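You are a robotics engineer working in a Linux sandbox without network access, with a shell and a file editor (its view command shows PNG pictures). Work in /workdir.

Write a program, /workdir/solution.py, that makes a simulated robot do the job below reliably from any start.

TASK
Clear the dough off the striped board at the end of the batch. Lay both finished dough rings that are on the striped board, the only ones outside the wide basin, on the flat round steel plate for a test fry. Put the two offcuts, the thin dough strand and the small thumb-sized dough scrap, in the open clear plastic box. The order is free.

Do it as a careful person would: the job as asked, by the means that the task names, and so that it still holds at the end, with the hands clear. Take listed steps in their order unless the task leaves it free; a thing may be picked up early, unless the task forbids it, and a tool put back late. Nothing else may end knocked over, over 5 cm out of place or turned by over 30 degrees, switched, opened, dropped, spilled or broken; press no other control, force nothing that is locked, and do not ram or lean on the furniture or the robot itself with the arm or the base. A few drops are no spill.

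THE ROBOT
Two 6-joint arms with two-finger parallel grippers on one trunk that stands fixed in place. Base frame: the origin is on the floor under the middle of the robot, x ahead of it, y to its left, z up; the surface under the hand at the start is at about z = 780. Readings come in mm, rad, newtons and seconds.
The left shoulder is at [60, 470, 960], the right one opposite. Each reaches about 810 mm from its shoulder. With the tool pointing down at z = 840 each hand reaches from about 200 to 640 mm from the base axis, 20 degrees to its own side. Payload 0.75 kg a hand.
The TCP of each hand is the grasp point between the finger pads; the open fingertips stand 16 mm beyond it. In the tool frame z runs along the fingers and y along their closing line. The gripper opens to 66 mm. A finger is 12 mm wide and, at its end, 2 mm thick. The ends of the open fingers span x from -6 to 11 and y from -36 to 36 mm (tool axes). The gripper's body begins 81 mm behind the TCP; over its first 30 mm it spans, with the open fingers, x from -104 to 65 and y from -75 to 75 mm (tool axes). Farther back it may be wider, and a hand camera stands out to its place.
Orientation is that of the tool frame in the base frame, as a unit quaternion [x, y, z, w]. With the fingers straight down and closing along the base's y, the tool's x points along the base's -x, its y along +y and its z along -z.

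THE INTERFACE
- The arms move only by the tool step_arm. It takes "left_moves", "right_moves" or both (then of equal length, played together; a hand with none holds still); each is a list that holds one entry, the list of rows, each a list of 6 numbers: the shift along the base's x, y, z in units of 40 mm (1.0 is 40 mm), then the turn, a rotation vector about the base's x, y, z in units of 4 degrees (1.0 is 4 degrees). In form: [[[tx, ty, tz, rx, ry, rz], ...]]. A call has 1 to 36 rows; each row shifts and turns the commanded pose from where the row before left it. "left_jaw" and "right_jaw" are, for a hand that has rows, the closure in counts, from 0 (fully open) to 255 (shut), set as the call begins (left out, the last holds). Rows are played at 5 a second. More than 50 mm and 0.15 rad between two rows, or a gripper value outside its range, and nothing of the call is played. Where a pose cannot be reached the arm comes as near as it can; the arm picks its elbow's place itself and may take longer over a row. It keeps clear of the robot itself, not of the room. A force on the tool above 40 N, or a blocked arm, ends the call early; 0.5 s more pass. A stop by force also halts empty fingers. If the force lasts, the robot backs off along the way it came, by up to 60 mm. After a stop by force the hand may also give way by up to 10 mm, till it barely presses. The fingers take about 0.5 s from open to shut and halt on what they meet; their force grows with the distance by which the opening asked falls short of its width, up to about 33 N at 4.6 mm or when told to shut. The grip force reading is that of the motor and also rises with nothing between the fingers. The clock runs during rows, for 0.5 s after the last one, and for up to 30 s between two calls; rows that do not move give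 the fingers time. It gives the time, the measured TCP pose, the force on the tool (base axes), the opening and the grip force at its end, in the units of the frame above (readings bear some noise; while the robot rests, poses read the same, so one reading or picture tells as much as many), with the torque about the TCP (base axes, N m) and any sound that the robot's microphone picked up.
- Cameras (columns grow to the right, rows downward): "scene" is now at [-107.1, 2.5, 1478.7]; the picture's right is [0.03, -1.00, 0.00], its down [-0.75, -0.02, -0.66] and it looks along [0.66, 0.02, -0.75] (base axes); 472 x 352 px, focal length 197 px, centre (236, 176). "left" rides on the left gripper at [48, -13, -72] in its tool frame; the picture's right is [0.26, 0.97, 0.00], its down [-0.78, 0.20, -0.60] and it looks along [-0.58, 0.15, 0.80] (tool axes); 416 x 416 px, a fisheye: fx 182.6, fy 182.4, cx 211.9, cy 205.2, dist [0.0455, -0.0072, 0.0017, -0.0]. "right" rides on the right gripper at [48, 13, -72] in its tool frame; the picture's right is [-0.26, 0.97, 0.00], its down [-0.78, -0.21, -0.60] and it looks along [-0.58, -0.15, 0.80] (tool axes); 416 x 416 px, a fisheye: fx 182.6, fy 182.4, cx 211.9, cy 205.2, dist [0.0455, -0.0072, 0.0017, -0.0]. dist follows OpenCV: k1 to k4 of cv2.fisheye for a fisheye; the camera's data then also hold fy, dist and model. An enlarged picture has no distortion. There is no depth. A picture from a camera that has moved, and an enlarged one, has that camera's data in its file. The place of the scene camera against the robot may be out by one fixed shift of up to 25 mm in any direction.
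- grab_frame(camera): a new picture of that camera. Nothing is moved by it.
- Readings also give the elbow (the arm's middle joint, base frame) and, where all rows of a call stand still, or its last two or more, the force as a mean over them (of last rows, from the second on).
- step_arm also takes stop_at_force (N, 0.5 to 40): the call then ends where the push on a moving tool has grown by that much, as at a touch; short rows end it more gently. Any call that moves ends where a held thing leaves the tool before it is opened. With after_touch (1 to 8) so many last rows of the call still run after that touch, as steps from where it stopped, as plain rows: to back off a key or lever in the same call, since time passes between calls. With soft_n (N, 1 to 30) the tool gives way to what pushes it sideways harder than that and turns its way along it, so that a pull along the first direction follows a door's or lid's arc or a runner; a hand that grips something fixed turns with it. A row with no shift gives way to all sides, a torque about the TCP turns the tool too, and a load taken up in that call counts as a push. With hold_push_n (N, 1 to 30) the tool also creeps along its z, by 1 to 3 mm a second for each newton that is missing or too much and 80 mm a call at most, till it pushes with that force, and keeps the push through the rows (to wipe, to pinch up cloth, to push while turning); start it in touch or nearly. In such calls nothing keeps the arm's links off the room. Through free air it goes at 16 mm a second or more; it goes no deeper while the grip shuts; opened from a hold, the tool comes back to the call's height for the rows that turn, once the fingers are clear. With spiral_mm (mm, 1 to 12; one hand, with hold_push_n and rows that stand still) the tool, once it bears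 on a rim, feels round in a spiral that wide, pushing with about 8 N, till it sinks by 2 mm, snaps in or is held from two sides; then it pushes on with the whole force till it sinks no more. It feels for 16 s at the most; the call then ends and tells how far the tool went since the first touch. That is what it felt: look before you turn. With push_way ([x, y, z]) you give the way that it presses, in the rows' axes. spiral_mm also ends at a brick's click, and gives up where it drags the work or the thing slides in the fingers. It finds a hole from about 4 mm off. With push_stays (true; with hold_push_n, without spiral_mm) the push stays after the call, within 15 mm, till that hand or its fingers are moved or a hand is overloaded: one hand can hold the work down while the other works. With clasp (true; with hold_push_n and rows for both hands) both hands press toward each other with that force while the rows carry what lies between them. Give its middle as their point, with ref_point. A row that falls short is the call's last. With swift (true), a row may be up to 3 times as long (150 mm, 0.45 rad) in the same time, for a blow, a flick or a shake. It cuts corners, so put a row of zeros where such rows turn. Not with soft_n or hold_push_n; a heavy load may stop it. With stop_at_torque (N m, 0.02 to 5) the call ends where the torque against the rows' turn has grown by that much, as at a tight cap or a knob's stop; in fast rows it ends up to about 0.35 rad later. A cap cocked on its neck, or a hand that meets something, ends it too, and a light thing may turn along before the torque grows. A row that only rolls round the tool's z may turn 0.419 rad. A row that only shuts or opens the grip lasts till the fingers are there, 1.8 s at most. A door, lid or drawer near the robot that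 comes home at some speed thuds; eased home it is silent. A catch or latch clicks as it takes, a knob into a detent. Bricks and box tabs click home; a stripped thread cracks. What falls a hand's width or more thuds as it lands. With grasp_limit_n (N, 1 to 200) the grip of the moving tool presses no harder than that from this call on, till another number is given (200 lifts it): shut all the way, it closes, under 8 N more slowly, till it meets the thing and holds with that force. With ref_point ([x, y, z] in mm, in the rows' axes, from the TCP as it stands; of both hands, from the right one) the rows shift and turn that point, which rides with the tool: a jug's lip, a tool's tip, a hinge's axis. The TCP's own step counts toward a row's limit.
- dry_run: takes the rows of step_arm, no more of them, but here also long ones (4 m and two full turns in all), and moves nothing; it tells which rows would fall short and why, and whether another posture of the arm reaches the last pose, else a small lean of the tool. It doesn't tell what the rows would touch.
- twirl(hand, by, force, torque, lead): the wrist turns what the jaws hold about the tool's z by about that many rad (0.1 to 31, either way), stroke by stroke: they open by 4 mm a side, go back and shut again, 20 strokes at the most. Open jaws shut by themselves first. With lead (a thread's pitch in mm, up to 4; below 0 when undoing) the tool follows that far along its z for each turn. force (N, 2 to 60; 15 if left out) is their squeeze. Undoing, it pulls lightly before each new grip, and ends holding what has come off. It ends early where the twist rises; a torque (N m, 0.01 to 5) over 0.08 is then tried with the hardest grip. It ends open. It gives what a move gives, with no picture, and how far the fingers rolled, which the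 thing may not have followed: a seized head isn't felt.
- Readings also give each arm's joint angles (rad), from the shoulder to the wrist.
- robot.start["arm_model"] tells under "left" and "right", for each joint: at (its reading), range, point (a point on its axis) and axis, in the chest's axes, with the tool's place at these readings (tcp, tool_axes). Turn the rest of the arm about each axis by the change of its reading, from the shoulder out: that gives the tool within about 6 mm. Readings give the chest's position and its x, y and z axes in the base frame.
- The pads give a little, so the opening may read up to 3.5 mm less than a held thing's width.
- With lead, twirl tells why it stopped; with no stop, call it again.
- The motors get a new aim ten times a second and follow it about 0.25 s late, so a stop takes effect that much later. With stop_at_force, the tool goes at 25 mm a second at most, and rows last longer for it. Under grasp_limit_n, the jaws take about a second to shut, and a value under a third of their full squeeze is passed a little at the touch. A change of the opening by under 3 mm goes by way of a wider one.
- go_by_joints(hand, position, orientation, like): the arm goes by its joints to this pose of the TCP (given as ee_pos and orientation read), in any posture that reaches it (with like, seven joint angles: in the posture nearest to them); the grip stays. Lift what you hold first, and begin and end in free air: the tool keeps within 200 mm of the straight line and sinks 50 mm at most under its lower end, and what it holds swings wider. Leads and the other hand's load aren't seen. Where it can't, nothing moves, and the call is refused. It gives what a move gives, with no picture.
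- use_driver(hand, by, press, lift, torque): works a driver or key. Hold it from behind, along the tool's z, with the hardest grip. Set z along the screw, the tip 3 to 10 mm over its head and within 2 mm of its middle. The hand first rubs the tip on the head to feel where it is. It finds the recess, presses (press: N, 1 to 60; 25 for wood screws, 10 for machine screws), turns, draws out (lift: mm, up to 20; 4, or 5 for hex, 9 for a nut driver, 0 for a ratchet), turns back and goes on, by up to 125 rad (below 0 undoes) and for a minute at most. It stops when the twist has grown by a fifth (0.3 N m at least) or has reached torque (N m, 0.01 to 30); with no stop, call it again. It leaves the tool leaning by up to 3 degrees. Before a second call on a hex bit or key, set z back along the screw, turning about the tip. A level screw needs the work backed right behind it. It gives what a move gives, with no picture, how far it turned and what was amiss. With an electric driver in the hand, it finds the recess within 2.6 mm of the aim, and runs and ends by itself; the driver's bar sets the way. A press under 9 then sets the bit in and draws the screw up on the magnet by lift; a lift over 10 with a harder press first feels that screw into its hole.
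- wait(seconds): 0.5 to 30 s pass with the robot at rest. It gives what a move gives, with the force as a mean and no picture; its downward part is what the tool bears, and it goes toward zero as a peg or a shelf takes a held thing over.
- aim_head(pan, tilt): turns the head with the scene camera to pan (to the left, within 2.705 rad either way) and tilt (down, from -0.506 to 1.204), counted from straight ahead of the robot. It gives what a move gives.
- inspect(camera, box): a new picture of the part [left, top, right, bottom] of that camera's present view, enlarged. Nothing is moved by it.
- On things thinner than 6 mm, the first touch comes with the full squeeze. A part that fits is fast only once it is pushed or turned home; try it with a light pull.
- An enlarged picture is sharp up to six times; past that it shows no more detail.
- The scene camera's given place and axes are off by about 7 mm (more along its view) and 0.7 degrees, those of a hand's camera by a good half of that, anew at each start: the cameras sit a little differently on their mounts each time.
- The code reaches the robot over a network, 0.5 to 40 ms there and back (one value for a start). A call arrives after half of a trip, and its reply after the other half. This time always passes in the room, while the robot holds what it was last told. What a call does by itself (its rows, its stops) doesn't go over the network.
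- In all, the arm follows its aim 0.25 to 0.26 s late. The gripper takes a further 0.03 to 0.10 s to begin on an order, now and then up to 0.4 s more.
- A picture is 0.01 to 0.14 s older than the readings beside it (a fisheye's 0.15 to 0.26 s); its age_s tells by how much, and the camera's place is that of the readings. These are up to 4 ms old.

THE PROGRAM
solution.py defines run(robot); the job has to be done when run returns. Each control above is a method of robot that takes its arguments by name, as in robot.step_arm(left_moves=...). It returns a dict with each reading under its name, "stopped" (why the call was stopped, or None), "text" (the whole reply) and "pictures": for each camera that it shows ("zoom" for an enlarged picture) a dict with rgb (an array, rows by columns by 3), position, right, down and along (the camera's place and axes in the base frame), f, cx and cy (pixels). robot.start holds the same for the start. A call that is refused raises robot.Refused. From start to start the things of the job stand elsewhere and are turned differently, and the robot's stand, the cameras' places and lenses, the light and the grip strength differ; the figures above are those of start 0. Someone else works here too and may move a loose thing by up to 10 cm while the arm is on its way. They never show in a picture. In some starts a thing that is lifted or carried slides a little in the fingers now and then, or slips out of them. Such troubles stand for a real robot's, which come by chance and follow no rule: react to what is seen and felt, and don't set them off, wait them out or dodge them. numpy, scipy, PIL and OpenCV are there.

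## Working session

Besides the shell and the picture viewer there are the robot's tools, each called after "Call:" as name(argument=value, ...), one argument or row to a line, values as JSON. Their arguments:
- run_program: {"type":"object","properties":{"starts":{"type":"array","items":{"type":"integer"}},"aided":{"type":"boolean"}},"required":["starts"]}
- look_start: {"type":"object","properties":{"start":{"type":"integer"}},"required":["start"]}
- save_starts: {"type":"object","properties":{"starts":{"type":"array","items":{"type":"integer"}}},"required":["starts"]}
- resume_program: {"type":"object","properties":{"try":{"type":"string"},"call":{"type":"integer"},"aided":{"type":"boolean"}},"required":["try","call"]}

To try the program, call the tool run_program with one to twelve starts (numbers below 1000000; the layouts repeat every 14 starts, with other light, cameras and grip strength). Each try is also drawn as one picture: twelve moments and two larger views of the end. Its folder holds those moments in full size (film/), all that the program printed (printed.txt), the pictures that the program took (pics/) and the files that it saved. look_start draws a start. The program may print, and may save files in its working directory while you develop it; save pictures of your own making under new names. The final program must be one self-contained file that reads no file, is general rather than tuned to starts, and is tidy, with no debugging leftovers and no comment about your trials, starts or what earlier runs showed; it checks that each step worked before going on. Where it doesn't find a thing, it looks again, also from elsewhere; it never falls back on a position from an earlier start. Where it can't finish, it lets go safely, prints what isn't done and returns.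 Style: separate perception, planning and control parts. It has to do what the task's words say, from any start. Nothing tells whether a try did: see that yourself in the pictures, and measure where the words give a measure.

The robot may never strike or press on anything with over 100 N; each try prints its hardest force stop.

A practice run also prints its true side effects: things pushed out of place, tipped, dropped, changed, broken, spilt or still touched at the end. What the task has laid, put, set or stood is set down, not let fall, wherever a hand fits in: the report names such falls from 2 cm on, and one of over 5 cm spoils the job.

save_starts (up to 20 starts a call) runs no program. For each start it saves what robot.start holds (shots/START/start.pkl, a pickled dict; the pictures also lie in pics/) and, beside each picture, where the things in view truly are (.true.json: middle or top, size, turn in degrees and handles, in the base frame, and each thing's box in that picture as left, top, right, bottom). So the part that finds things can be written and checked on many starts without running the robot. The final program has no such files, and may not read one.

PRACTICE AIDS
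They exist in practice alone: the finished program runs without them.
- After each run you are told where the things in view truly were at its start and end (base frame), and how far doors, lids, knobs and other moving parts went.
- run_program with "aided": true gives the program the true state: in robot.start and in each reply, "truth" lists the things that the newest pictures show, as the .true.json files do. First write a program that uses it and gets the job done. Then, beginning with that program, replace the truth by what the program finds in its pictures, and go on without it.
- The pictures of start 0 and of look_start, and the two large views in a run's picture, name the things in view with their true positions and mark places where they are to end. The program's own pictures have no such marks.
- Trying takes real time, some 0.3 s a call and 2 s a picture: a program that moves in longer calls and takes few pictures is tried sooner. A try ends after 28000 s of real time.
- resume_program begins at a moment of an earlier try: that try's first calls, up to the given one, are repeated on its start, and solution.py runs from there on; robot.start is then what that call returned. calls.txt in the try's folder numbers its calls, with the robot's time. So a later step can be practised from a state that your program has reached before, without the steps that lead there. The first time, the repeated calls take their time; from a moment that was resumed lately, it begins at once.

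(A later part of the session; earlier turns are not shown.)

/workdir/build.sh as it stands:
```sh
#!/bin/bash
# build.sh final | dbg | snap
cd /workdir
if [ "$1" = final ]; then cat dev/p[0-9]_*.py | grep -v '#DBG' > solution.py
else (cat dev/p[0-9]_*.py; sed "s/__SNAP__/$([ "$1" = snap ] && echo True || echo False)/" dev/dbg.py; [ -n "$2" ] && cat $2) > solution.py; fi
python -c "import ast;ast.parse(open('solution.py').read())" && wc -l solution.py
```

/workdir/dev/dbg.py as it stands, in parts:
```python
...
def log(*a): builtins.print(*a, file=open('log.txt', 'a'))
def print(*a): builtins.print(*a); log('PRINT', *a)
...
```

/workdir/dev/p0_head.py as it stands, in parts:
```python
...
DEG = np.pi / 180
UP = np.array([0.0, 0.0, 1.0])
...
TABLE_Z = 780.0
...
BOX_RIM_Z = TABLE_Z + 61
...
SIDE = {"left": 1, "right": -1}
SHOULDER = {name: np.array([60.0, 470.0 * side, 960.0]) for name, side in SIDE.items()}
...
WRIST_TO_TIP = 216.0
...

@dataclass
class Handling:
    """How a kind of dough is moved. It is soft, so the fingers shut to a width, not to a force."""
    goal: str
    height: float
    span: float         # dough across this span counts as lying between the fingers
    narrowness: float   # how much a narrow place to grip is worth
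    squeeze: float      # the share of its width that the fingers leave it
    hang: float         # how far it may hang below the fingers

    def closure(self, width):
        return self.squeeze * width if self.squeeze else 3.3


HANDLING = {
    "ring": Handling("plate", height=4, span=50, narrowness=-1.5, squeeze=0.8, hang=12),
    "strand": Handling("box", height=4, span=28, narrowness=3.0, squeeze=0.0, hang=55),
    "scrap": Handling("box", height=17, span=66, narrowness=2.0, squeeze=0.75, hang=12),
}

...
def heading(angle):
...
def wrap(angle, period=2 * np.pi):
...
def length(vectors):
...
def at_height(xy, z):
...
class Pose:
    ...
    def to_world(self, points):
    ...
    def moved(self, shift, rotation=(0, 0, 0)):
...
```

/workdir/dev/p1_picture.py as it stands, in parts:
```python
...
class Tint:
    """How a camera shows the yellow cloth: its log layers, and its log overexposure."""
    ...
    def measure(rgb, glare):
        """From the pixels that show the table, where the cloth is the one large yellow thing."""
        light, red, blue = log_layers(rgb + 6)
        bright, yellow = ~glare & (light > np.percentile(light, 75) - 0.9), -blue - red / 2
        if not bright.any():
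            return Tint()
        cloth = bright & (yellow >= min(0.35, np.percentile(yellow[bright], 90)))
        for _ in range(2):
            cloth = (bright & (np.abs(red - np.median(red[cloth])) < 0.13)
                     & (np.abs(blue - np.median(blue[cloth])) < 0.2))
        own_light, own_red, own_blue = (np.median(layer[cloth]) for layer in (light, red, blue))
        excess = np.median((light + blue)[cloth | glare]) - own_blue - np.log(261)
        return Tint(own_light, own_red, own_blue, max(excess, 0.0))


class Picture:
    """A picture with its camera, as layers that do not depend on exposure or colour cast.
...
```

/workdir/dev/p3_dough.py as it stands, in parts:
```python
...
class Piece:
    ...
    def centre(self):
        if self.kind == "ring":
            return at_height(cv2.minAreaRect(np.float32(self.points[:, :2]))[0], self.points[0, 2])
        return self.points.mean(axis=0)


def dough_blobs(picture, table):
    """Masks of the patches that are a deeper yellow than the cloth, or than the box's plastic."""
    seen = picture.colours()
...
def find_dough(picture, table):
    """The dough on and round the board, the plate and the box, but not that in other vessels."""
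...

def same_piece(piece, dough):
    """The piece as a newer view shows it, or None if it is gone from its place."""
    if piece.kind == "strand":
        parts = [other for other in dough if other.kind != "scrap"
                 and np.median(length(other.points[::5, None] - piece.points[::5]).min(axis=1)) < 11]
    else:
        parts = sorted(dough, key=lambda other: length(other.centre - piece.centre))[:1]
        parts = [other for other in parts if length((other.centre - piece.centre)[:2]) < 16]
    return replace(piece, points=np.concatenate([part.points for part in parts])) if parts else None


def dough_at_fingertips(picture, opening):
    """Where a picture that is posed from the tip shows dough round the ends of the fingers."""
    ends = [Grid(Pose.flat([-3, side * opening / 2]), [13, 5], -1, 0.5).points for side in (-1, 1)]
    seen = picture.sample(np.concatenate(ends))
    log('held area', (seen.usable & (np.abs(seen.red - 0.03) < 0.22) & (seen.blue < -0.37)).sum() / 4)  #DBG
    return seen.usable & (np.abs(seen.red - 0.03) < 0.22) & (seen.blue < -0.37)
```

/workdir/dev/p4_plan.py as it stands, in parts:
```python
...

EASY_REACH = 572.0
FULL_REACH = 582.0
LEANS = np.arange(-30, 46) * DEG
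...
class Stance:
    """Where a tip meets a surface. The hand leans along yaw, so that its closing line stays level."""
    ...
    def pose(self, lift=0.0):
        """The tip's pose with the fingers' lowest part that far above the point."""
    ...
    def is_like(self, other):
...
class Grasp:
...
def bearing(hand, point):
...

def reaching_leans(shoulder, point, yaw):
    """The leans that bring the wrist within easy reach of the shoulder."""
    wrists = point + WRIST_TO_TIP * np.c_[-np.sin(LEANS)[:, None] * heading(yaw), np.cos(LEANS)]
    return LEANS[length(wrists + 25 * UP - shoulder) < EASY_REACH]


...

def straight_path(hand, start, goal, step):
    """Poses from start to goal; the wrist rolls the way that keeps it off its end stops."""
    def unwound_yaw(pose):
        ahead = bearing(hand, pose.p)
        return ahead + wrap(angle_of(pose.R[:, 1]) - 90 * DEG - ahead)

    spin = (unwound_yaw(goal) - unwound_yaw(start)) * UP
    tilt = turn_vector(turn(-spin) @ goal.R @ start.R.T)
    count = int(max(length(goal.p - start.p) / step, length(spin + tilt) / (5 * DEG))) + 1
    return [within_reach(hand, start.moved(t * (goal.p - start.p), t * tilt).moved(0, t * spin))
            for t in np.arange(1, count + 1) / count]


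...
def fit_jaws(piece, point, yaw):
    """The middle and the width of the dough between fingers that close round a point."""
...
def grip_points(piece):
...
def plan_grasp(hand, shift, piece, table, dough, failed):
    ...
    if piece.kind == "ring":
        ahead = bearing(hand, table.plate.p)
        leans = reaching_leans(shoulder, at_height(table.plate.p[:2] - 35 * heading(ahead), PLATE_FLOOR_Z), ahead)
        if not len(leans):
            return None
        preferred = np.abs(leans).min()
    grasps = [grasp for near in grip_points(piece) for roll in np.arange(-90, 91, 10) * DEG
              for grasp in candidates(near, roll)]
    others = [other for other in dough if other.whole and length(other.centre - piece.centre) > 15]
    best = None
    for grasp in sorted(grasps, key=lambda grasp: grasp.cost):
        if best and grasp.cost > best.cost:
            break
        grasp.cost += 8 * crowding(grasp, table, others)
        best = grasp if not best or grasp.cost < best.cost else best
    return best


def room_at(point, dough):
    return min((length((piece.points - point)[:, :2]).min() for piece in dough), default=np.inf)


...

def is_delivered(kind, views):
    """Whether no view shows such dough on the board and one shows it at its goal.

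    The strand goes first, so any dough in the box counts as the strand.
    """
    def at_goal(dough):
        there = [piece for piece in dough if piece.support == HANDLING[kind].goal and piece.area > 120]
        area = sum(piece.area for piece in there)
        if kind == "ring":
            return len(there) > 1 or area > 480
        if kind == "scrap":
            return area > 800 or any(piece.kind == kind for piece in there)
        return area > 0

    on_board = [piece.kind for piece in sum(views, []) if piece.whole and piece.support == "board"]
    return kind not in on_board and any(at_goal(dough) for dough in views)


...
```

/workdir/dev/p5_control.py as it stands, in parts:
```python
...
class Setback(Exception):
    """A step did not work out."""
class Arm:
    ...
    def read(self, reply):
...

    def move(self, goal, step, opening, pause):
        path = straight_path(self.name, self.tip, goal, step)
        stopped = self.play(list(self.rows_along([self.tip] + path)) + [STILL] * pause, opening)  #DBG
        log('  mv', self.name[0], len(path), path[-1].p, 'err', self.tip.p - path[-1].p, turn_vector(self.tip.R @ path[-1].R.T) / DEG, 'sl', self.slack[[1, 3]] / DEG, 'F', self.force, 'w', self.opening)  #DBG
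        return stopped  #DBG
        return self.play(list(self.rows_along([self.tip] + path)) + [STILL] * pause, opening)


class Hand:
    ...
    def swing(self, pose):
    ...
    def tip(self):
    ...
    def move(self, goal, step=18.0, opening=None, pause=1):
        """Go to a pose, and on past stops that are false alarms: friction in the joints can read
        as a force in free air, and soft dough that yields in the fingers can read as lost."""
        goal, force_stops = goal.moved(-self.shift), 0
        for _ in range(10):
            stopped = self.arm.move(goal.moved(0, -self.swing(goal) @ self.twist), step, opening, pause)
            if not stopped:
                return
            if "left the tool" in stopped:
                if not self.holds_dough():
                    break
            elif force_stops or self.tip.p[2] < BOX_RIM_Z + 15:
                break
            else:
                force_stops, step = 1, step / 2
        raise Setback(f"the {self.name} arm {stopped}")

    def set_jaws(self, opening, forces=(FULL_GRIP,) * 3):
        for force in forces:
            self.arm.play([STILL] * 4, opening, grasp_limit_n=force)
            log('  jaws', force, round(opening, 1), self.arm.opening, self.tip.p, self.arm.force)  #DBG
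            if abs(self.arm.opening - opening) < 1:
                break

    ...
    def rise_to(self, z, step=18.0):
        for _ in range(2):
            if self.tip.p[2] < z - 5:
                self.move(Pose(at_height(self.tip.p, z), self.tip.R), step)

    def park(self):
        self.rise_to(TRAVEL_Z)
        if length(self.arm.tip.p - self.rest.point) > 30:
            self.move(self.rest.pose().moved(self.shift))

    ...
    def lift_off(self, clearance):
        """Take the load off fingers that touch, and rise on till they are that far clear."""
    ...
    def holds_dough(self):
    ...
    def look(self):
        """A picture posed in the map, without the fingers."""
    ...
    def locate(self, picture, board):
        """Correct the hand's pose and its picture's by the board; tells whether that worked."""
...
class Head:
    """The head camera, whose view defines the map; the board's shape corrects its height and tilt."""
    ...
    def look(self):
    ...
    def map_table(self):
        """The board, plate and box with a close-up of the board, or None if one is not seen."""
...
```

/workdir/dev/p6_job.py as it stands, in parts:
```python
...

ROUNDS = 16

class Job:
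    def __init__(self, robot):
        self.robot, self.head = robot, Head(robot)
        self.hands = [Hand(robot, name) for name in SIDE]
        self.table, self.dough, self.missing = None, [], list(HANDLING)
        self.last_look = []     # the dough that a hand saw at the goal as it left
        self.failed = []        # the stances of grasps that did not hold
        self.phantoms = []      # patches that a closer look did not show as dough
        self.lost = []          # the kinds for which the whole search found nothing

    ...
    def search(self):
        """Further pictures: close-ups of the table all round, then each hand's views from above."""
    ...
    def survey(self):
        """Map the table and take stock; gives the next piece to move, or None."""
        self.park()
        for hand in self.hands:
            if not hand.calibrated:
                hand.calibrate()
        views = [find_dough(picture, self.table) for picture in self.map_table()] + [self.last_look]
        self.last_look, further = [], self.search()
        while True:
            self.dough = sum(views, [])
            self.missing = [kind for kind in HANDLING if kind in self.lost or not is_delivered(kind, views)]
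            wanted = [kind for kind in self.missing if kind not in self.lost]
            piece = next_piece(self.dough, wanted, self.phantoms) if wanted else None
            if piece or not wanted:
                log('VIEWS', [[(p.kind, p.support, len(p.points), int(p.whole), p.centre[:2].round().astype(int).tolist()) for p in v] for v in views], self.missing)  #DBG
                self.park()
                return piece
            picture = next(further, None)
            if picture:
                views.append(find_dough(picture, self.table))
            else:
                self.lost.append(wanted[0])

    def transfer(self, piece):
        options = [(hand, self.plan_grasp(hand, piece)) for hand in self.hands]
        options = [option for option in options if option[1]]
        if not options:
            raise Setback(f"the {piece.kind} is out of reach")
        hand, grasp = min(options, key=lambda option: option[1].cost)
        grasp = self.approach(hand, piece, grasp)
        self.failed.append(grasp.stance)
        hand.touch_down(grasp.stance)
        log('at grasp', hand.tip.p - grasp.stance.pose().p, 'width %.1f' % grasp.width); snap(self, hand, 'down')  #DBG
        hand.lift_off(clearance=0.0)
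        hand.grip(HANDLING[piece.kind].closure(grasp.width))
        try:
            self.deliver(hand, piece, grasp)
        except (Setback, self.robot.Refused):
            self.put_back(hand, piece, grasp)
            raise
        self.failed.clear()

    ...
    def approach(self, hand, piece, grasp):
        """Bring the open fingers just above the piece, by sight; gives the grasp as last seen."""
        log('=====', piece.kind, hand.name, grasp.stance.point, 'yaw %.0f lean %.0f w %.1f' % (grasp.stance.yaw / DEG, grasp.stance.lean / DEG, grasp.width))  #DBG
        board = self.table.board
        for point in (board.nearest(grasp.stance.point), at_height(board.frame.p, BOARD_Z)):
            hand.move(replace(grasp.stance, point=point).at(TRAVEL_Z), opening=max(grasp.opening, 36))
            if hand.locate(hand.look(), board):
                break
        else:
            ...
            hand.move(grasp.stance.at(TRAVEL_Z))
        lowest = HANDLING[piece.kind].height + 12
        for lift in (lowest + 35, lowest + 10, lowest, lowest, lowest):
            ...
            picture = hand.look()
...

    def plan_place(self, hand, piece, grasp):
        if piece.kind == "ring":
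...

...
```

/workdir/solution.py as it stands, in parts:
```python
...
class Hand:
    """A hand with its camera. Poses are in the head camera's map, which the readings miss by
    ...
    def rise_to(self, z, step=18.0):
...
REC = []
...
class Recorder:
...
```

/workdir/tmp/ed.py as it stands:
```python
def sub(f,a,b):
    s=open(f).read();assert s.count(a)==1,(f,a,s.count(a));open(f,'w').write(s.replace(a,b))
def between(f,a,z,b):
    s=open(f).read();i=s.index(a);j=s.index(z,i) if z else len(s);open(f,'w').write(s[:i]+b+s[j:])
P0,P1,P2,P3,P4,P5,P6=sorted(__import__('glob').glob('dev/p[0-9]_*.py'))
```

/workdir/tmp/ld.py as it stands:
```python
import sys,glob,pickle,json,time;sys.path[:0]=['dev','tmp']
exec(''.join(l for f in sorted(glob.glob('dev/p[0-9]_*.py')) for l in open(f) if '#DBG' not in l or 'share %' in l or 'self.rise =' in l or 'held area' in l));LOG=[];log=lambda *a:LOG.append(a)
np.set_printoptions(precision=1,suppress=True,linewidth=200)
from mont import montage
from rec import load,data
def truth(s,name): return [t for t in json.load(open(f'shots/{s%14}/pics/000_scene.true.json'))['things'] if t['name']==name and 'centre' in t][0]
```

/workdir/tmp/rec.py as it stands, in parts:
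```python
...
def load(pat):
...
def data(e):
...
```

```bash
cd /workdir && python tmp/gs.py ring '023*' '041*' | cut -c1-130 | sed 's/_start/ /; s/ ring//'; grep -n -A12 'hand.touch_down(grasp' runs/023_start300/solution.py | head -14
```

```text
023 300 lean  8 w 22.4 off -3.7 2.2 rise 0.2 cmd 17.9 [17.8] [185.25, 166.25]  
023 300 lean  0 w 24.9 off -0.9 -1.3 rise -0.2 cmd 19.9 [20.2] [161.75, 139.0]  
023 301 lean 10 w 22.2 off 2.5 0.7 rise -0.1 cmd 17.8 [17.7] [167.75, 147.0]  
023 301 lean  0 w 24.7 off 0.6 0.1 rise 0.0 cmd 19.7 [19.9] [21.75, 0.0] FAIL 
023 301 lean  0 w 27.5 off -0.2 -1.1 rise -0.3 cmd 22.0 [22.4] [156.75, 133.75]  
023 302 lean 10 w 22.9 off 0.2 1.7 rise -0.2 cmd 18.3 [18.3] [174.25, 160.25]  
023 302 lean  0 w 25.4 off 0.4 1.6 rise 0.1 cmd 20.3 [19.7] [179.0, 161.25]  
023 303 lean 12 w 22.6 off 0.4 -1.5 rise -0.3 cmd 18.1 [18.2] [155.25, 143.5]  
023 303 lean  0 w 25.5 off 0.1 0.8 rise -0.1 cmd 20.4 [21.4] [155.75, 130.0]  
023 304 lean  5 w 21.5 off -1.9 1.8 rise 0.2 cmd 17.2 [17.3] [183.5, 173.5]  
023 304 lean  0 w 24.5 off 0.4 1.4 rise -0.4 cmd 19.6 [20.1] [163.0, 147.25]  
023 305 lean 28 w 21.8 off 1.0 1.4 rise 0.5 cmd 17.5 [16.9] [127.75, 114.5]  
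023 305 lean 15 w 24.7 off -1.2 0.2 rise -0.2 cmd 19.7 [17.8, 19.9] [84.75, 79.0]  
023 306 lean  9 w 22.6 off 0.1 -0.2 rise 0.2 cmd 18.1 [18.5] [156.5, 138.75]  
023 306 lean  0 w 24.4 off -0.6 1.0 rise -0.2 cmd 19.5 [19.9] [33.5, 0.0] FAIL 
023 306 lean  0 w 26.2 off 1.4 0.5 rise -0.2 cmd 20.9 [18.5, 21.3] [40.5, 0.0] FAIL 
023 306 lean  0 w 26.5 off -1.6 1.8 rise 0.0 cmd 21.2 [22.1] [144.75, 148.0]  
023 307 lean 25 w 22.7 off 1.6 0.4 rise 0.0 cmd 18.2 [17.7] [126.0, 103.5]  
023 307 lean 15 w 25.3 off 0.3 -2.2 rise -0.2 cmd 20.2 [20.1] [135.0, 117.75]  
023 308 lean 24 w 23.2 off 2.1 2.1 rise 0.0 cmd 18.6 [18.0] [129.25, 124.0]  
023 308 lean 18 w 23.6 off -0.3 -1.7 rise -0.2 cmd 18.9 [19.1] [154.5, 144.0]  
023 309 lean  7 w 23.0 off -1.3 2.4 rise -0.2 cmd 18.4 [18.7] [33.25, 0.0] FAIL 
023 309 lean  8 w 21.7 off 0.3 1.5 rise -0.2 cmd 17.4 [17.3] [24.5, 0.0] FAIL 
023 309 lean 14 w 24.1 off -2.0 1.0 rise -0.6 cmd 19.3 [23.4, 23.0, 20.2] [4.75, 4.75] FAIL 
023 309 lean  8 w 23.8 off -0.1 1.2 rise -0.0 cmd 19.0 [19.8] [30.5, 0.0] FAIL 
023 309 lean  7 w 21.8 off 0.9 -0.5 rise 0.1 cmd 17.4 [19.1, 18.7, 17.6] [24.5, 0.0] FAIL 
023 309 lean 14 w 23.1 off 0.5 1.2 rise -0.1 cmd 18.5 [17.6] [0.0, 0.0] FAIL 
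023 309 lean  7 w 22.7 off -1.6 2.1 rise -0.1 cmd 18.2 [18.7] [30.5, 26.5]  
023 309 lean  0 w 25.4 off -1.1 -0.5 rise -0.2 cmd 20.3 [20.9] [40.5, 0.0] FAIL 
023 309 lean  0 w 25.0 off -1.1 0.1 rise -0.3 cmd 20.0 [20.2] [33.5, 4.25] FAIL 
041 311 lean 14 w 22.1 off 0.9 -1.8 rise -0.1 cmd 17.7 [16.2, 17.5] [164.25, 149.5]  
041 311 lean  0 w 24.7 off 0.0 -0.4 rise 0.0 cmd 19.7 [19.7] [172.5, 156.75]  
041 312 lean 13 w 22.4 off 0.3 0.2 rise -0.1 cmd 17.9 [17.7] [175.75, 158.25]  
041 312 lean  0 w 24.8 off 2.0 -1.1 rise 0.0 cmd 19.9 [19.7] [176.75, 158.75]  
041 313 lean 26 w 22.6 off -0.3 1.1 rise -0.5 cmd 18.1 [17.5] [157.25, 137.75]  
041 313 lean  6 w 24.8 off -0.6 0.9 rise 0.2 cmd 19.8 [19.8] [182.75, 163.75]  
041 316 lean 11 w 22.0 off -1.9 0.5 rise 0.0 cmd 17.6 [17.8] [181.5, 161.5]  
041 316 lean  0 w 24.3 off 0.3 1.1 rise 0.2 cmd 19.5 [19.7] [183.0, 163.75]  
041 407 lean 15 w 22.3 off 0.3 0.9 rise -0.2 cmd 17.8 [17.8] [168.5, 158.25]  
041 407 lean  0 w 24.1 off -0.6 -0.4 rise -0.1 cmd 19.2 [19.2] [187.75, 173.75]  
041 453 lean 19 w 22.9 off 1.3 0.1 rise 0.6 cmd 18.3 [18.2] [139.75, 120.5]  
041 453 lean  7 w 25.5 off 1.9 -0.2 rise 0.2 cmd 20.4 [20.2] [12.5, 0.0] FAIL 
041 453 lean  9 w 25.2 off -1.5 0.1 rise 0.5 cmd 20.2 [20.4] [151.75, 135.25]  
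041 459 lean 29 w 22.2 off 0.3 -1.4 rise 0.1 cmd 17.7 [17.7] [113.0, 94.75]  
041 459 lean 16 w 24.8 off -2.9 0.9 rise 0.5 cmd 19.8 [20.0] [164.5, 140.25]  
041 496 lean 15 w 22.6 off 0.7 1.6 rise -0.3 cmd 18.1 [17.7] [173.5, 157.0]  
041 496 lean  0 w 24.9 off 0.4 1.4 rise -0.2 cmd 19.9 [20.0] [168.0, 147.0]  
041 497 lean 11 w 22.2 off 0.2 0.9 rise -0.2 cmd 17.8 [17.4] [176.5, 164.5]  
041 497 lean  0 w 24.7 off -0.6 0.5 rise 0.3 cmd 19.8 [19.7] [180.5, 160.75]  
041 497 lean 42 w 15.7 off 0.7 1.9 rise 0.7 cmd 12.6 [12.3] [0.0, 0.0] FAIL 
041 497 lean 43 w 14.1 off -0.6 -0.1 rise -0.1 cmd 11.3 [11.5] [0.0, 0.0] FAIL 
041 497 lean 42 w 17.3 off 2.3 1.6 rise 0.3 cmd 13.9 [14.7] [0.0, 0.0] FAIL 
041 6 lean 16 w 22.4 off 1.8 0.8 rise 1.6 cmd 17.9 [18.2] [154.25, 138.25]  
041 6 lean  0 w 24.9 off -0.7 0.3 rise 0.0 cmd 19.9 [20.1] [177.75, 164.75]  
1232:        hand.touch_down(grasp.stance)
1233-        log('at grasp', hand.tip.p - grasp.stance.pose().p, 'width %.1f' % grasp.width); snap(self, hand, 'down')  #DBG
1234-        if HANDLING[piece.kind].height > 10:
1235-            hand.lift_off()
1236-        hand.grip(HANDLING[piece.kind].closure(grasp.width))
1237-        try:
1238-            self.deliver(hand, piece, grasp)
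1239-        except (Setback, self.robot.Refused):
1240-            self.put_back(hand, piece, grasp)
1241-            raise
1242-        self.failed.clear()
1243-
1244-    def plan_grasp(self, hand, piece):
```

```bash
cd /workdir && mkdir -p tmp/bak41 && cp dev/p*.py tmp/bak41/ && cat > tmp/e.py <<'E'
exec(open('tmp/ed.py').read())
between(P0,'@dataclass\nclass Handling','# =====','''@dataclass
class Handling:
    """How a kind of dough is moved. It is soft, so the fingers shut to a width, not to a force."""
    goal: str
    height: float
    span: float         # dough across this span counts as lying between the fingers
    best_width: float   # where it is this wide, it is easiest to hold
    squeeze: float      # the share of its width that the fingers leave it
    hang: float         # how far it may hang below the fingers


HANDLING = {
    "ring": Handling("plate", height=4, span=50, best_width=40, squeeze=0.8, hang=12),
    "strand": Handling("box", height=4, span=28, best_width=5.5, squeeze=0.37, hang=90),
    "scrap": Handling("box", height=17, span=66, best_width=15, squeeze=0.75, hang=12),
}


''')
sub(P1,"np.percentile(yellow[bright], 90)","np.percentile(yellow[bright], 99.8)")
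sub(P1,'''        for _ in range(2):
            cloth = (bright & (np.abs(red - np.median(red[cloth])) < 0.13)
                     & (np.abs(blue - np.median(blue[cloth])) < 0.2))
''','''        for _ in range(2):
            cloth = (yellowish & (np.abs(red - np.median(red[cloth])) < 0.13)
                     & (np.abs(blue - np.median(blue[cloth])) < 0.2))
''')
sub(P1,"        cloth = bright & (yellow >=","        cloth = yellowish = bright & (yellow >=")
E
python tmp/e.py && python tmp/tint3.py | head -14 && cat > tmp/t6.py <<'E'
exec(open('tmp/ld.py').read())
R=load('041_start6')
P=[e for e in R[1:] if e['name']=='grab_frame' and e['kw']['camera']=='right']
t=Picture(data(P[0])).tint;print(t)
E
python tmp/t6.py; cat tmp/aug.py
```

```text
clear 571
[[ 4.67  4.99  5.09  5.28  5.45  5.49  5.51]
 [-0.12 -0.01  0.01  0.06  0.12  0.14  0.2 ]
 [-0.72 -0.7  -0.66 -0.58 -0.51 -0.47 -0.46]
 [ 0.    0.    0.    0.    0.    0.    0.  ]
 [ 0.    0.    0.    0.    0.02  0.04  0.05]]
glare 71
[[ 5.36  5.36  5.38  5.44  5.48  5.5   5.51]
 [-0.   -0.    0.02  0.05  0.09  0.11  0.11]
 [-0.66 -0.66 -0.64 -0.56 -0.49 -0.48 -0.47]
 [ 0.    0.    0.    0.    0.16  0.35  0.48]
 [ 0.06  0.06  0.06  0.12  0.28  0.41  0.6 ]]
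(6, 'right') [ 5.38  0.02 -0.49  0.48  0.6 ]
(257, 'left') [ 5.45  0.04 -0.55  0.29  0.33]
Tint(light=np.float32(5.4141755), red=np.float32(0.0115942955), blue=np.float32(-0.48533773), excess=np.float64(0.48008913933868325))
import sys,glob,pickle,builtins,re;sys.path[:0]=['dev','tmp']
exec(''.join(open(f).read() for f in sorted(glob.glob('dev/p[0-9]_*.py'))))
from rec import load
np.set_printoptions(precision=1,suppress=True,linewidth=200)
LOG=[]
def log(*a): LOG.append(' '.join(map(str,a)))
snap=lambda *a:0
class Done(BaseException): pass
AUG={'same':{},'r-':dict(r=-.22),'r+':dict(r=.2),'b+':dict(b=.25),'b-':dict(b=-.25),'warm':dict(r=.15,b=-.2),'cold':dict(r=-.18,b=.2),'g-':dict(r=.15,b=.15,k=.85),'dark':dict(k=.5),'dark2':dict(k=.35,n=2),'bright':dict(k=1.35),'blur':dict(s=1.0),'noise':dict(n=6)}
class Replay:
    Refused=type('R',(Exception,),{})
    def __init__(s,R,a): s.R=R;s.a=a;s.i=1;s.start=s.rep(R[0]);s.rng=None
    def rep(s,e):
        q=dict(e['reply']);q['pictures']={}
        for c,p in e['reply']['pictures'].items():
            a=s.a;im=np.float32(cv2.imread(p['file'])[...,::-1])*a.get('k',1)*np.exp([a.get('r',0),0,a.get('b',0)])
            if 's' in a: im=cv2.GaussianBlur(im,(0,0),a['s'])
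            im=im+np.random.default_rng(s.i).normal(0,a.get('n',0),im.shape)
            q['pictures'][c]=dict(p,rgb=np.uint8(np.clip(im+.5,0,255)))
        return q
    def aim_head(s,**k):
        if s.R[s.i]['name']=='aim_head': s.i+=1
        else: log('FAIL aim');raise Done
    def step_arm(s,**k):
        if s.i<len(s.R) and s.R[s.i]['name']=='step_arm': s.last=s.R[s.i];s.i+=1
        return s.rep(s.last)
    def pic(s,name,camera):
        while s.i<len(s.R) and s.R[s.i]['name']=='step_arm':
            s.last=s.R[s.i];s.i+=1
            for h in s.job.hands: h.arm.read(s.last['reply'])
        if s.i>=len(s.R) or (s.R[s.i]['name'],s.R[s.i]['kw'].get('camera'))!=(name,camera): log('DESYNC',s.i,name,camera);raise Done
        s.i+=1;return s.rep(s.R[s.i-1])
    grab_frame=lambda s,camera:s.pic('grab_frame',camera)
    inspect=lambda s,camera,box:s.pic('inspect',camera)
real=Job.plan_grasp
def one(args):
    name,a=args;LOG.clear();r=Replay(load(name),AUG[a])
    f='tmp/plans_%s.pkl'%name;plans=[] if a=='same' else pickle.load(open(f,'rb'))
    def pg(self,hand,piece):
        if a!='same':
            g=plans.pop(0);return g and Grasp(Stance(*g[:3]),*g[3:])
        g=real(self,hand,piece);plans.append(g and (g.stance.point,g.stance.yaw,g.stance.lean,g.width,g.cost));pickle.dump(plans,open(f,'wb'));return g
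    Job.plan_grasp=pg
    try:
        r.job=j=Job(r)
        while (p:=j.survey()): j.transfer(p)
        end='OK' if not j.missing else str(j.missing)
    except Done: end=LOG[-1]+' after '+LOG[-2][:60]
    except Setback as e: end='SETBACK %s @%d'%(e,r.i)
    def vals(k): return [float(l.split(k)[1].split()[0]) for l in LOG if k in l] or [0]
    H=np.array(vals('held area'));W=vals('width')
    open('tmp/aug_%s_%s.txt'%(name,a),'w').write('\n'.join(LOG))
    return '%s %-6s share %.2f plate %.2f box %.2f locfail %d calib %d held %.0f w %.1f %s'%(name,a,min(vals('share')),min(vals('plate score')),min(vals('box score')),sum('locate failed' in l for l in LOG),sum(l.startswith('calib') and 'None' not in l for l in LOG),H.sum(),np.mean(W),end)
if __name__=='__main__':
    import multiprocessing as mp
    cv2.setNumThreads(1)
    augs=list(AUG) if sys.argv[1]=='all' else sys.argv[1].split(',')
    with mp.Pool(mp.cpu_count()) as P:
        for l in P.imap(one,[(n,'same') for n in sys.argv[2:]]): print(l,flush=True)
        for l in P.imap(one,[(n,a) for n in sys.argv[2:] for a in augs if a!='same']): print(l,flush=True)
```

```bash
cd /workdir && cat > tmp/e.py <<'E'
exec(open('tmp/ed.py').read())
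sub(P0,'''    hang: float         # how far it may hang below the fingers
''','''    hang: float         # how far it may hang below the fingers

    def closure(self, width):
        return self.squeeze * min(width, 2 * self.best_width)
''')
sub(P0,'best_width=40','best_width=27');sub(P0,'best_width=15','best_width=18');sub(P0,'squeeze=0.37','squeeze=0.35')
between(P1,'        bright, yellow = ~glare','        for _ in range(2):\n            cloth','''        bright = ~glare & (light > np.percentile(light, 75) - 0.9)
        cloth = yellow = bright & (blue + red / 2 < -0.35)
        if yellow.sum() < 30:
            return Tint()
''')
sub(P1,'(yellowish & ','(yellow & ')
between(P3,'def same_piece','def dough_at_fingertips','''def same_piece(piece, dough):
    """The piece as a newer view shows it, or None if it is gone from its place."""
    if piece.kind == "strand":
        parts = [other for other in dough
                 if length(other.points[::5, None] - piece.points[::5]).min() < 8]
    else:
        parts = sorted(dough, key=lambda other: length(other.centre - piece.centre))[:1]
        parts = [other for other in parts if piece.is_at(other)]
    return replace(piece, points=np.concatenate([part.points for part in parts])) if parts else None


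''')
sub(P3,'''        return self.points.mean(axis=0)
''','''        return self.points.mean(axis=0)

    def is_at(self, other):
        return length((self.centre - other.centre)[:2]) < 16
''')
between(P4,'EASY_REACH =','LEANS =','')
between(P4,'def reaching_leans','def straight_path','''def easy_reach(lean):
    """How far the wrist may be from the shoulder. In a stretched arm the joints' friction reads as a
    large force, but a steep lean is worse."""
    return 554 + 0.4 * np.abs(lean) / DEG


def reaching_leans(shoulder, point, yaw):
    """The leans that bring the wrist within easy reach of the shoulder."""
    wrists = point + WRIST_TO_TIP * np.c_[-np.sin(LEANS)[:, None] * heading(yaw), np.cos(LEANS)]
    return LEANS[length(wrists + 25 * UP - shoulder) < easy_reach(LEANS)]


def stretch(hand, tip):
    return length(tip.to_world(-WRIST_TO_TIP * UP) - SHOULDER[hand])


def within_reach(hand, tip, limit):
    """The pose, leant about the tip toward the shoulder if the arm would stretch too far for it."""
    inward, back = SHOULDER[hand] - tip.p, -tip.R[:, 2]
    span, reach = length(inward), min(limit, easy_reach(np.arccos(min(back[2], 1))) + 12)
    cosine = (span ** 2 + WRIST_TO_TIP ** 2 - reach ** 2) / (2 * span * WRIST_TO_TIP)
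    excess = np.arccos(back @ inward / span) - np.arccos(np.clip(cosine, -1, 1))
    axis = np.cross(back, inward)
    return tip.moved(0, max(excess, 0) * axis / length(axis))


''')
sub(P4,'def straight_path(hand, start, goal, step):','def straight_path(hand, start, goal, step, reach):')
sub(P4,'t * tilt).moved(0, t * spin))','t * tilt).moved(0, t * spin), reach)')
between(P4,'def plan_grasp','    others = [other','''def lean_at_goal(hand, shoulder, kind, table):
    """The least lean with which the hand reaches a kind's goal, or None if it cannot get in."""
    goal, inset, most = (table.plate, 35, np.inf) if kind == "ring" else (table.box, 0, 15 * DEG)
    ahead = bearing(hand, goal.p)
    leans = reaching_leans(shoulder, at_height(goal.p[:2] - inset * heading(ahead), TABLE_Z), ahead)
    lean = np.min(np.abs(leans), initial=np.inf)
    return lean if lean < most else None


def plan_grasp(hand, shift, piece, table, dough, failed):
    """The best grasp of a piece for a hand whose readings are off by shift, or None.

    It leans as the hand will have to at the goal. Grasps like those in `failed` come last.
    """
    def candidates(near, roll):
        yaw = bearing(hand, near) + roll
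        point, width = fit_jaws(piece, near, yaw)
        if point is None:
            return
        cost = (3 * roll ** 2 + length((point - piece.centre)[:2])
                + 2.5 * abs(width - HANDLING[piece.kind].best_width)
                + 25 * sum(Stance(point, yaw).is_like(other) for other in failed))
        leans = sorted(reaching_leans(shoulder, point, yaw), key=lambda lean: abs(lean - preferred))
        for lean in leans[::15]:
            yield Grasp(Stance(point, yaw, lean), width, cost + (preferred + abs(lean - preferred)) / DEG)

    shoulder = SHOULDER[hand] + shift
    preferred = lean_at_goal(hand, shoulder, piece.kind, table)
    if preferred is None:
        return None
    grasps = [grasp for near in grip_points(piece) for roll in np.arange(-90, 91, 10) * DEG
              for grasp in candidates(near, roll)]
''')
between(P4,'def is_delivered',None,'''def is_at_goal(kind, dough):
    """Whether one view shows a kind at its goal. The strand goes first, so any dough in the box will do."""
    there = [piece for piece in dough if piece.support == HANDLING[kind].goal and piece.area > 120]
    area = sum(piece.area for piece in there)
    if kind == "ring":
        return len(there) > 1 or area > 480
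    if kind == "scrap":
        return area > 800 or any(piece.kind == kind for piece in there)
    return area > 0


def missing_kinds(views, missing_before):
    """The kinds that no view shows at their goal, and those that have not yet left the board."""
    on_board = [piece.kind for piece in sum(views, []) if piece.whole and piece.support == "board"]
    return [kind for kind in HANDLING if kind in on_board and kind in missing_before
            or not any(is_at_goal(kind, dough) for dough in views)]


def next_piece(dough, kind, missing, doubted):
    """A loose piece of this kind, or None. A piece that has been handled may have lost its shape."""
    loose = [piece for piece in dough if piece.whole and (
        piece.support == "board" or piece.support == "cloth" and not any(map(piece.is_at, doubted)))]
    alike = [piece for piece in loose if piece.kind == kind]
    spare = [replace(piece, kind=kind) for piece in loose if piece.kind not in missing and piece.area > 150]
    return max(alike or spare, key=lambda piece: (piece.support == "board", piece.area > 250), default=None)

''')
sub(P5,'''    def move(self, goal, step, opening, pause):
        path = straight_path(self.name, self.tip, goal, step)''','''    def move(self, goal, step, opening, pause, reach):
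        path = straight_path(self.name, self.tip, goal, step, reach)''')
between(P5,'        """Go to a pose, and on past','    def set_jaws','''        """Go to a pose, and on past stops that are false alarms: soft dough that yields in the
        fingers can read as lost, and friction in the joints can read as a force in free air."""
        is_free = goal.p[2] > self.tip.p[2] or min(goal.p[2], self.tip.p[2]) > BOX_RIM_Z + 15
        goal, reach, force_stops = goal.moved(-self.shift), np.inf, 0
        goal = goal.moved(0, -self.swing(goal) @ self.twist)
        for _ in range(10):
            stopped = self.arm.move(goal, step, opening, pause, reach)
            if not stopped:
                return
            if "left the tool" in stopped:
                if not self.holds_dough():
                    break
            elif force_stops < 3 and (is_free or self.tip.p[2] > BOX_RIM_Z + 15):
                force_stops, step = force_stops + 1, min(step, 8.0)
                reach = stretch(self.name, self.arm.tip) - 15
            else:
                break
        raise Setback(f"the {self.name} arm {stopped}")

''')
sub(P5,"is_free = goal.p[2] > self.tip.p[2] or min(goal.p[2], self.tip.p[2]) > BOX_RIM_Z + 15","rising = goal.p[2] > self.tip.p[2]")
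sub(P5,"(is_free or","(rising or")
sub(P6,'ROUNDS = 16','ROUNDS = 24\nTRIES_PER_PIECE = 8')
between(P6,'        self.phantoms = []','    def park','''        self.doubted = []       # pieces that a closer look did not show
        self.given_up = []      # kinds that were nowhere to be found, or would not be held

''')
between(P6,'        self.last_look, further = [], self.search()','    def transfer','''        self.last_look, further, missing_before = [], self.search(), self.missing
        while True:
            self.dough, self.missing = sum(views, []), missing_kinds(views, missing_before)
            kind = next((kind for kind in self.missing if kind not in self.given_up), None)
            piece = kind and next_piece(self.dough, kind, self.missing, self.doubted)
            if piece or not kind:
                log('VIEWS', [[(p.kind, p.support, len(p.points), int(p.whole), p.centre[:2].round().astype(int).tolist()) for p in v] for v in views], self.missing)  #DBG
                self.park()
                return piece
            picture = next(further, None)
            if picture:
                views.append(find_dough(picture, self.table))
            else:
                self.given_up.append(kind)

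''')
sub(P6,'''    def transfer(self, piece):
''','''    def transfer(self, piece):
        if len(self.failed) == TRIES_PER_PIECE:
            self.failed, self.given_up = [], self.given_up + [piece.kind]
            raise Setback(f"the {piece.kind} cannot be held")
''')
sub(P6,'''        hand.lift_off(clearance=0.0)
''','''        if piece.kind != "strand":  # pinched thin, it would creep under a lifted finger and cling
            hand.lift_off(clearance=0.0)
''')
between(P6,'        lowest = HANDLING','    def plan_place','''        return self.descend(hand, piece, grasp)

    def descend(self, hand, piece, grasp):
        """Go down in stages, fitting the grasp to each new view. A piece that the hand's camera
        does not show is only believed once the head has seen it there again."""
        expected, believed = piece, any(map(piece.is_at, self.doubted))
        lowest = HANDLING[piece.kind].height + 12
        for lift in (lowest + 35, lowest + 10, lowest, lowest, lowest):
            hand.move(grasp.stance.pose(lift), step=12.0, opening=grasp.opening)
            picture = hand.look()
            hand.locate(picture, self.table.board)
            seen = same_piece(piece, find_dough(picture, self.table))
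            fitted = seen and refit_grasp(grasp, seen)
            if fitted:
                log('seen', fitted.stance.point - grasp.stance.point, 'width %.1f' % fitted.width, len(seen.points))  #DBG
                piece, grasp = seen, fitted
            elif not believed:
                self.doubted.append(expected)
                raise Setback(f"the {piece.kind} is not where it was seen")
            if lift == lowest and length((hand.tip.p - grasp.stance.pose().p)[:2]) < 3:
                break
        return grasp

''')
sub(P4,'''def room_at''','''def refit_grasp(grasp, piece):
    """The grasp shifted onto a newer view of its piece, or None if no dough is there."""
    near = grasp.stance.point if piece.kind == "strand" else piece.centre
    point, width = fit_jaws(piece, near, grasp.stance.yaw)
    return None if point is None else Grasp(replace(grasp.stance, point=point), width)


def room_at''')
E
python tmp/e.py && ./build.sh dbg && cat > tmp/pl.py <<'E'
import sys
exec(open('tmp/ld.py').read())
class Rp:
    def __init__(s,R): s.R=[e for e in R[1:] if e['kw'].get('camera')=='scene'];s.i=0
    def aim_head(s,**k): pass
    def grab_frame(s,**k): e=s.R[s.i];s.i+=1;return {'pictures':{list(e['reply']['pictures'])[0]:data(e)}}
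    inspect=grab_frame
for n in ['023_start%d'%i for i in range(300,310)]+['033_start%d'%i for i in (310,311,313)]+['041_start312']:
    h=Head(Rp(load(n)));T,pic=h.map_table();D=find_dough(pic,T);o=[]
    for p in sorted(D,key=lambda p:p.kind):
        G=[(g.cost,hn,g) for hn in SIDE for g in [plan_grasp(hn,np.zeros(3),p,T,D,[])] if g];c,hn,g=min(G,key=lambda x:x[0])
        o.append('%s %s%d lean %2.0f roll %3.0f w %.1f'%(p.kind[:3],hn[0],len(G),g.stance.lean/DEG,wrap(g.stance.yaw-bearing(hn,g.stance.point))/DEG,g.width))
    print(int(n[-3:])%14,' | '.join(o))
E
python tmp/pl.py
```

```text
1485 solution.py
6 rin l1 lean 12 roll -10 w 22.8 | rin l1 lean  0 roll  -0 w 24.8 | scr r1 lean  0 roll  20 w 27.6 | str r1 lean 13 roll -40 w 6.9
7 rin l2 lean 14 roll -10 w 22.2 | rin l2 lean  1 roll  -0 w 24.7 | scr r1 lean  0 roll  20 w 27.9 | str r1 lean 12 roll -40 w 6.5
8 rin l1 lean 14 roll  -0 w 21.9 | rin l1 lean  1 roll  -0 w 24.0 | scr r1 lean  0 roll  20 w 26.9 | str r1 lean 14 roll -40 w 6.5
9 rin l2 lean 16 roll -10 w 23.0 | rin l2 lean  3 roll -10 w 24.6 | scr r1 lean  0 roll  20 w 27.4 | str r1 lean 14 roll -50 w 5.6
10 rin l2 lean 10 roll -20 w 21.9 | rin l2 lean  0 roll -10 w 24.0 | scr r1 lean  0 roll  20 w 27.7 | str r2 lean  6 roll -50 w 5.9
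11 rin l2 lean 30 roll  -0 w 21.9 | rin l2 lean 17 roll -10 w 23.9 | scr r1 lean  0 roll -60 w 27.1 | str r1 lean 10 roll -40 w 5.5
12 rin l2 lean 14 roll -10 w 22.5 | rin l2 lean  0 roll -10 w 24.4 | scr r1 lean  0 roll  20 w 27.1 | str r1 lean  7 roll -40 w 6.7
13 rin l2 lean 28 roll  -0 w 21.8 | rin l2 lean 15 roll  -0 w 24.3 | scr r1 lean  0 roll -60 w 27.5 | str r1 lean 10 roll -40 w 6.6
0 rin r2 lean 28 roll  10 w 24.1 | rin r2 lean 22 roll  30 w 23.3 | scr r1 lean  0 roll -50 w 27.1 | str r1 lean  5 roll -40 w 5.8
1 rin l2 lean 12 roll -20 w 22.4 | rin l2 lean  0 roll -10 w 24.3 | scr r1 lean  0 roll  20 w 27.7 | str r1 lean 12 roll -50 w 6.0
2 rin r2 lean 28 roll   0 w 23.4 | rin l2 lean 25 roll   0 w 24.2 | scr r1 lean  0 roll -60 w 27.4 | str r1 lean  4 roll -40 w 5.9
3 rin l2 lean 17 roll -10 w 22.1 | rin l2 lean  4 roll  10 w 24.8 | scr r1 lean  0 roll  20 w 27.5 | str r1 lean 10 roll -50 w 5.6
5 rin l1 lean 28 roll -10 w 22.8 | rin l1 lean 13 roll   0 w 24.7 | scr r1 lean  0 roll  20 w 28.2 | str r1 lean 22 roll -40 w 6.2
4 rin l2 lean 16 roll -10 w 24.0 | rin l2 lean  3 roll  -0 w 25.5 | scr r1 lean  0 roll  20 w 27.9 | str r1 lean  8 roll -50 w 5.6
```

```bash
cd /workdir && cat tmp/exph.py; sed -n '143,149p' runs/041_start311/calls.txt
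```

```text
import numpy as np, cv2
def run(robot):
    S=[0.]*6; ims=[]; H='right'
    def M(x=0,y=0,z=0,rx=0,ry=0,rz=0): return [[x/40,y/40,z/40,rx/4,ry/4,rz/4]]
    def go(rows,w=None,**k):
        if w is not None: k[H+'_jaw']=int(round(255*(1-w/66)))
        r=robot.step_arm(**{H+'_moves':[rows]},**k); w and print(r[H+'_ee_pos'],r[H+'_width'],r[H+'_finger_force'],r[H+'_wrist_force'][2],r['stopped'] or ''); return r
    def see(t):
        r=robot.inspect(camera=H,box=[140,105,290,255]); im=np.ascontiguousarray(r['pictures']['zoom']['rgb'][...,::-1]); cv2.putText(im,t,(4,28),0,1,(0,0,255),2); ims.append(cv2.resize(im,(240,240)))
        for q in r.get('truth') or []:
            if 'strand' in q['name']: print('   ',t,q.get('centre'),q.get('top_z'))
        a=ims+[ims[0]*0]*(-len(ims)%6)
        cv2.imwrite('exp.jpg',np.vstack([np.hstack(a[i:i+6]) for i in range(0,len(a),6)]))
    def to(z,f=10):
        r=go([S])
        for _ in range(8):
            d=z-r['right_ee_pos'][2]
            if abs(d)<1 or d<0 and r['right_wrist_force'][2]>f: break
            n=int(abs(d)/8)+1; r=go(M(z=d/n)*n+[S])
        print('at',r['right_ee_pos'],r['right_wrist_force'][2])
143 161.6 s step_arm
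144 165.3 s step_arm
145 166.7 s step_arm
146 168.0 s step_arm
147 169.3 s step_arm
148 170.6 s step_arm
149 171.6 s step_arm
```

```bash
cd /workdir && cat > tmp/mkres.py <<'E'
# mkres.py RUN BODYFILE -> builds solution.py for a resume; body defines trial(robot)
import sys,pickle,glob,os
R=pickle.load(open(sorted(glob.glob('runs/'+sys.argv[1]))[-1]+'/rec.pkl','rb'))
open('tmp/extra.py','w').write('''
MODEL=%r
def run(robot):
    st=dict(robot.wait(seconds=0.5)); st['arm_model']=MODEL
    st['pictures']={c:robot.grab_frame(camera=c)['pictures'][c] for c in SIDE}
    rr=Recorder(robot); rr.start=st
    try: trial(rr)
    finally: pickle.dump(REC, open('rec.pkl', 'wb'))
'''%(R[0]['reply']['arm_model'],)+open(sys.argv[2]).read())
os.system('./build.sh dbg tmp/extra.py')
E
cat > tmp/body.py <<'E'
def trial(robot):
    h=Hand(robot,'right'); h.calibrated=True
    try:
        h.rise_to(900,step=10.0)
    except Setback as e: print(e)
    print(h.holds_dough(), h.tip.p, h.arm.opening)
E
python tmp/mkres.py 041_start311 tmp/body.py
```

```text
1499 solution.py
```

Call:
resume_program(
  try="041_start311",
  call=147,
)

```text
start 311: the program ran to its end; ended at 174 s after 6 calls; force stops 0; side effects: none; picture: runs/042_start311/film.png
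truly, at the start (base frame, mm): dough ring middle [510.0, 60.0, 798.0]; steel plate top [350.0, 220.0, 784.0], turned -90.0 degrees; dough ring middle [430.0, 60.0, 798.0]; dough strand middle [491.0, -90.0, 798.0]; food box middle [287.0, -195.0, 810.0], turned -104.0 degrees; dough scrap middle [448.0, -171.0, 804.0]; steel plate middle [350.0, 220.0, 792.0], turned -90.0 degrees; striped board middle [490.0, -57.0, 788.0], turned -90.0 degrees; pail lid middle [550.0, 470.0, 1048.0], turned -90.0 degrees; white pail middle [550.0, 470.0, 916.0], turned -90.0 degrees; pail handle middle [486.0, 552.0, 982.0], turned to -0.0 degrees (shut 0.0, open 200.0); dough lump middle [730.0, -162.0, 812.0]
truly, at the end (base frame, mm): dough ring middle [319.0, 225.0, 786.0]; steel plate top [349.0, 221.0, 784.0], turned -90.0 degrees; dough strand middle [519.0, -98.0, 799.0]; food box middle [287.0, -195.0, 810.0], turned -104.0 degrees; dough scrap middle [448.0, -171.0, 804.0]; striped board middle [490.0, -57.0, 788.0], turned -90.0 degrees; dough lump middle [730.0, -162.0, 812.0]; hanging ring middle [487.0, 105.0, 785.0], turned to -0.4 degrees (shut -1.0, open 100.0); steel mixing bowl middle [735.0, -202.0, 821.0], turned -90.0 degrees; pail lid middle [550.0, 470.0, 1048.0], turned -90.0 degrees; pail handle middle [486.0, 552.0, 982.0], turned to -0.0 degrees (shut 0.0, open 200.0); steel plate middle [349.0, 221.0, 792.0], turned -90.0 degrees; white pail middle [550.0, 470.0, 916.0], turned -90.0 degrees
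truly, parts that move: pail handle turns from 0 (shut) to 200 (open) degrees: -0 at the start, -0 to -0 on the way, -0 at the end; hanging ring turns from -1 (shut) to 100 (open) degrees: -0.4 at the start, -0.4 to -0.4 on the way, -0.4 at the end
False [526.5 -98.6 903. ] 4.1
```

```bash
cd /workdir && ./build.sh dbg
```

```text
1485 solution.py
```

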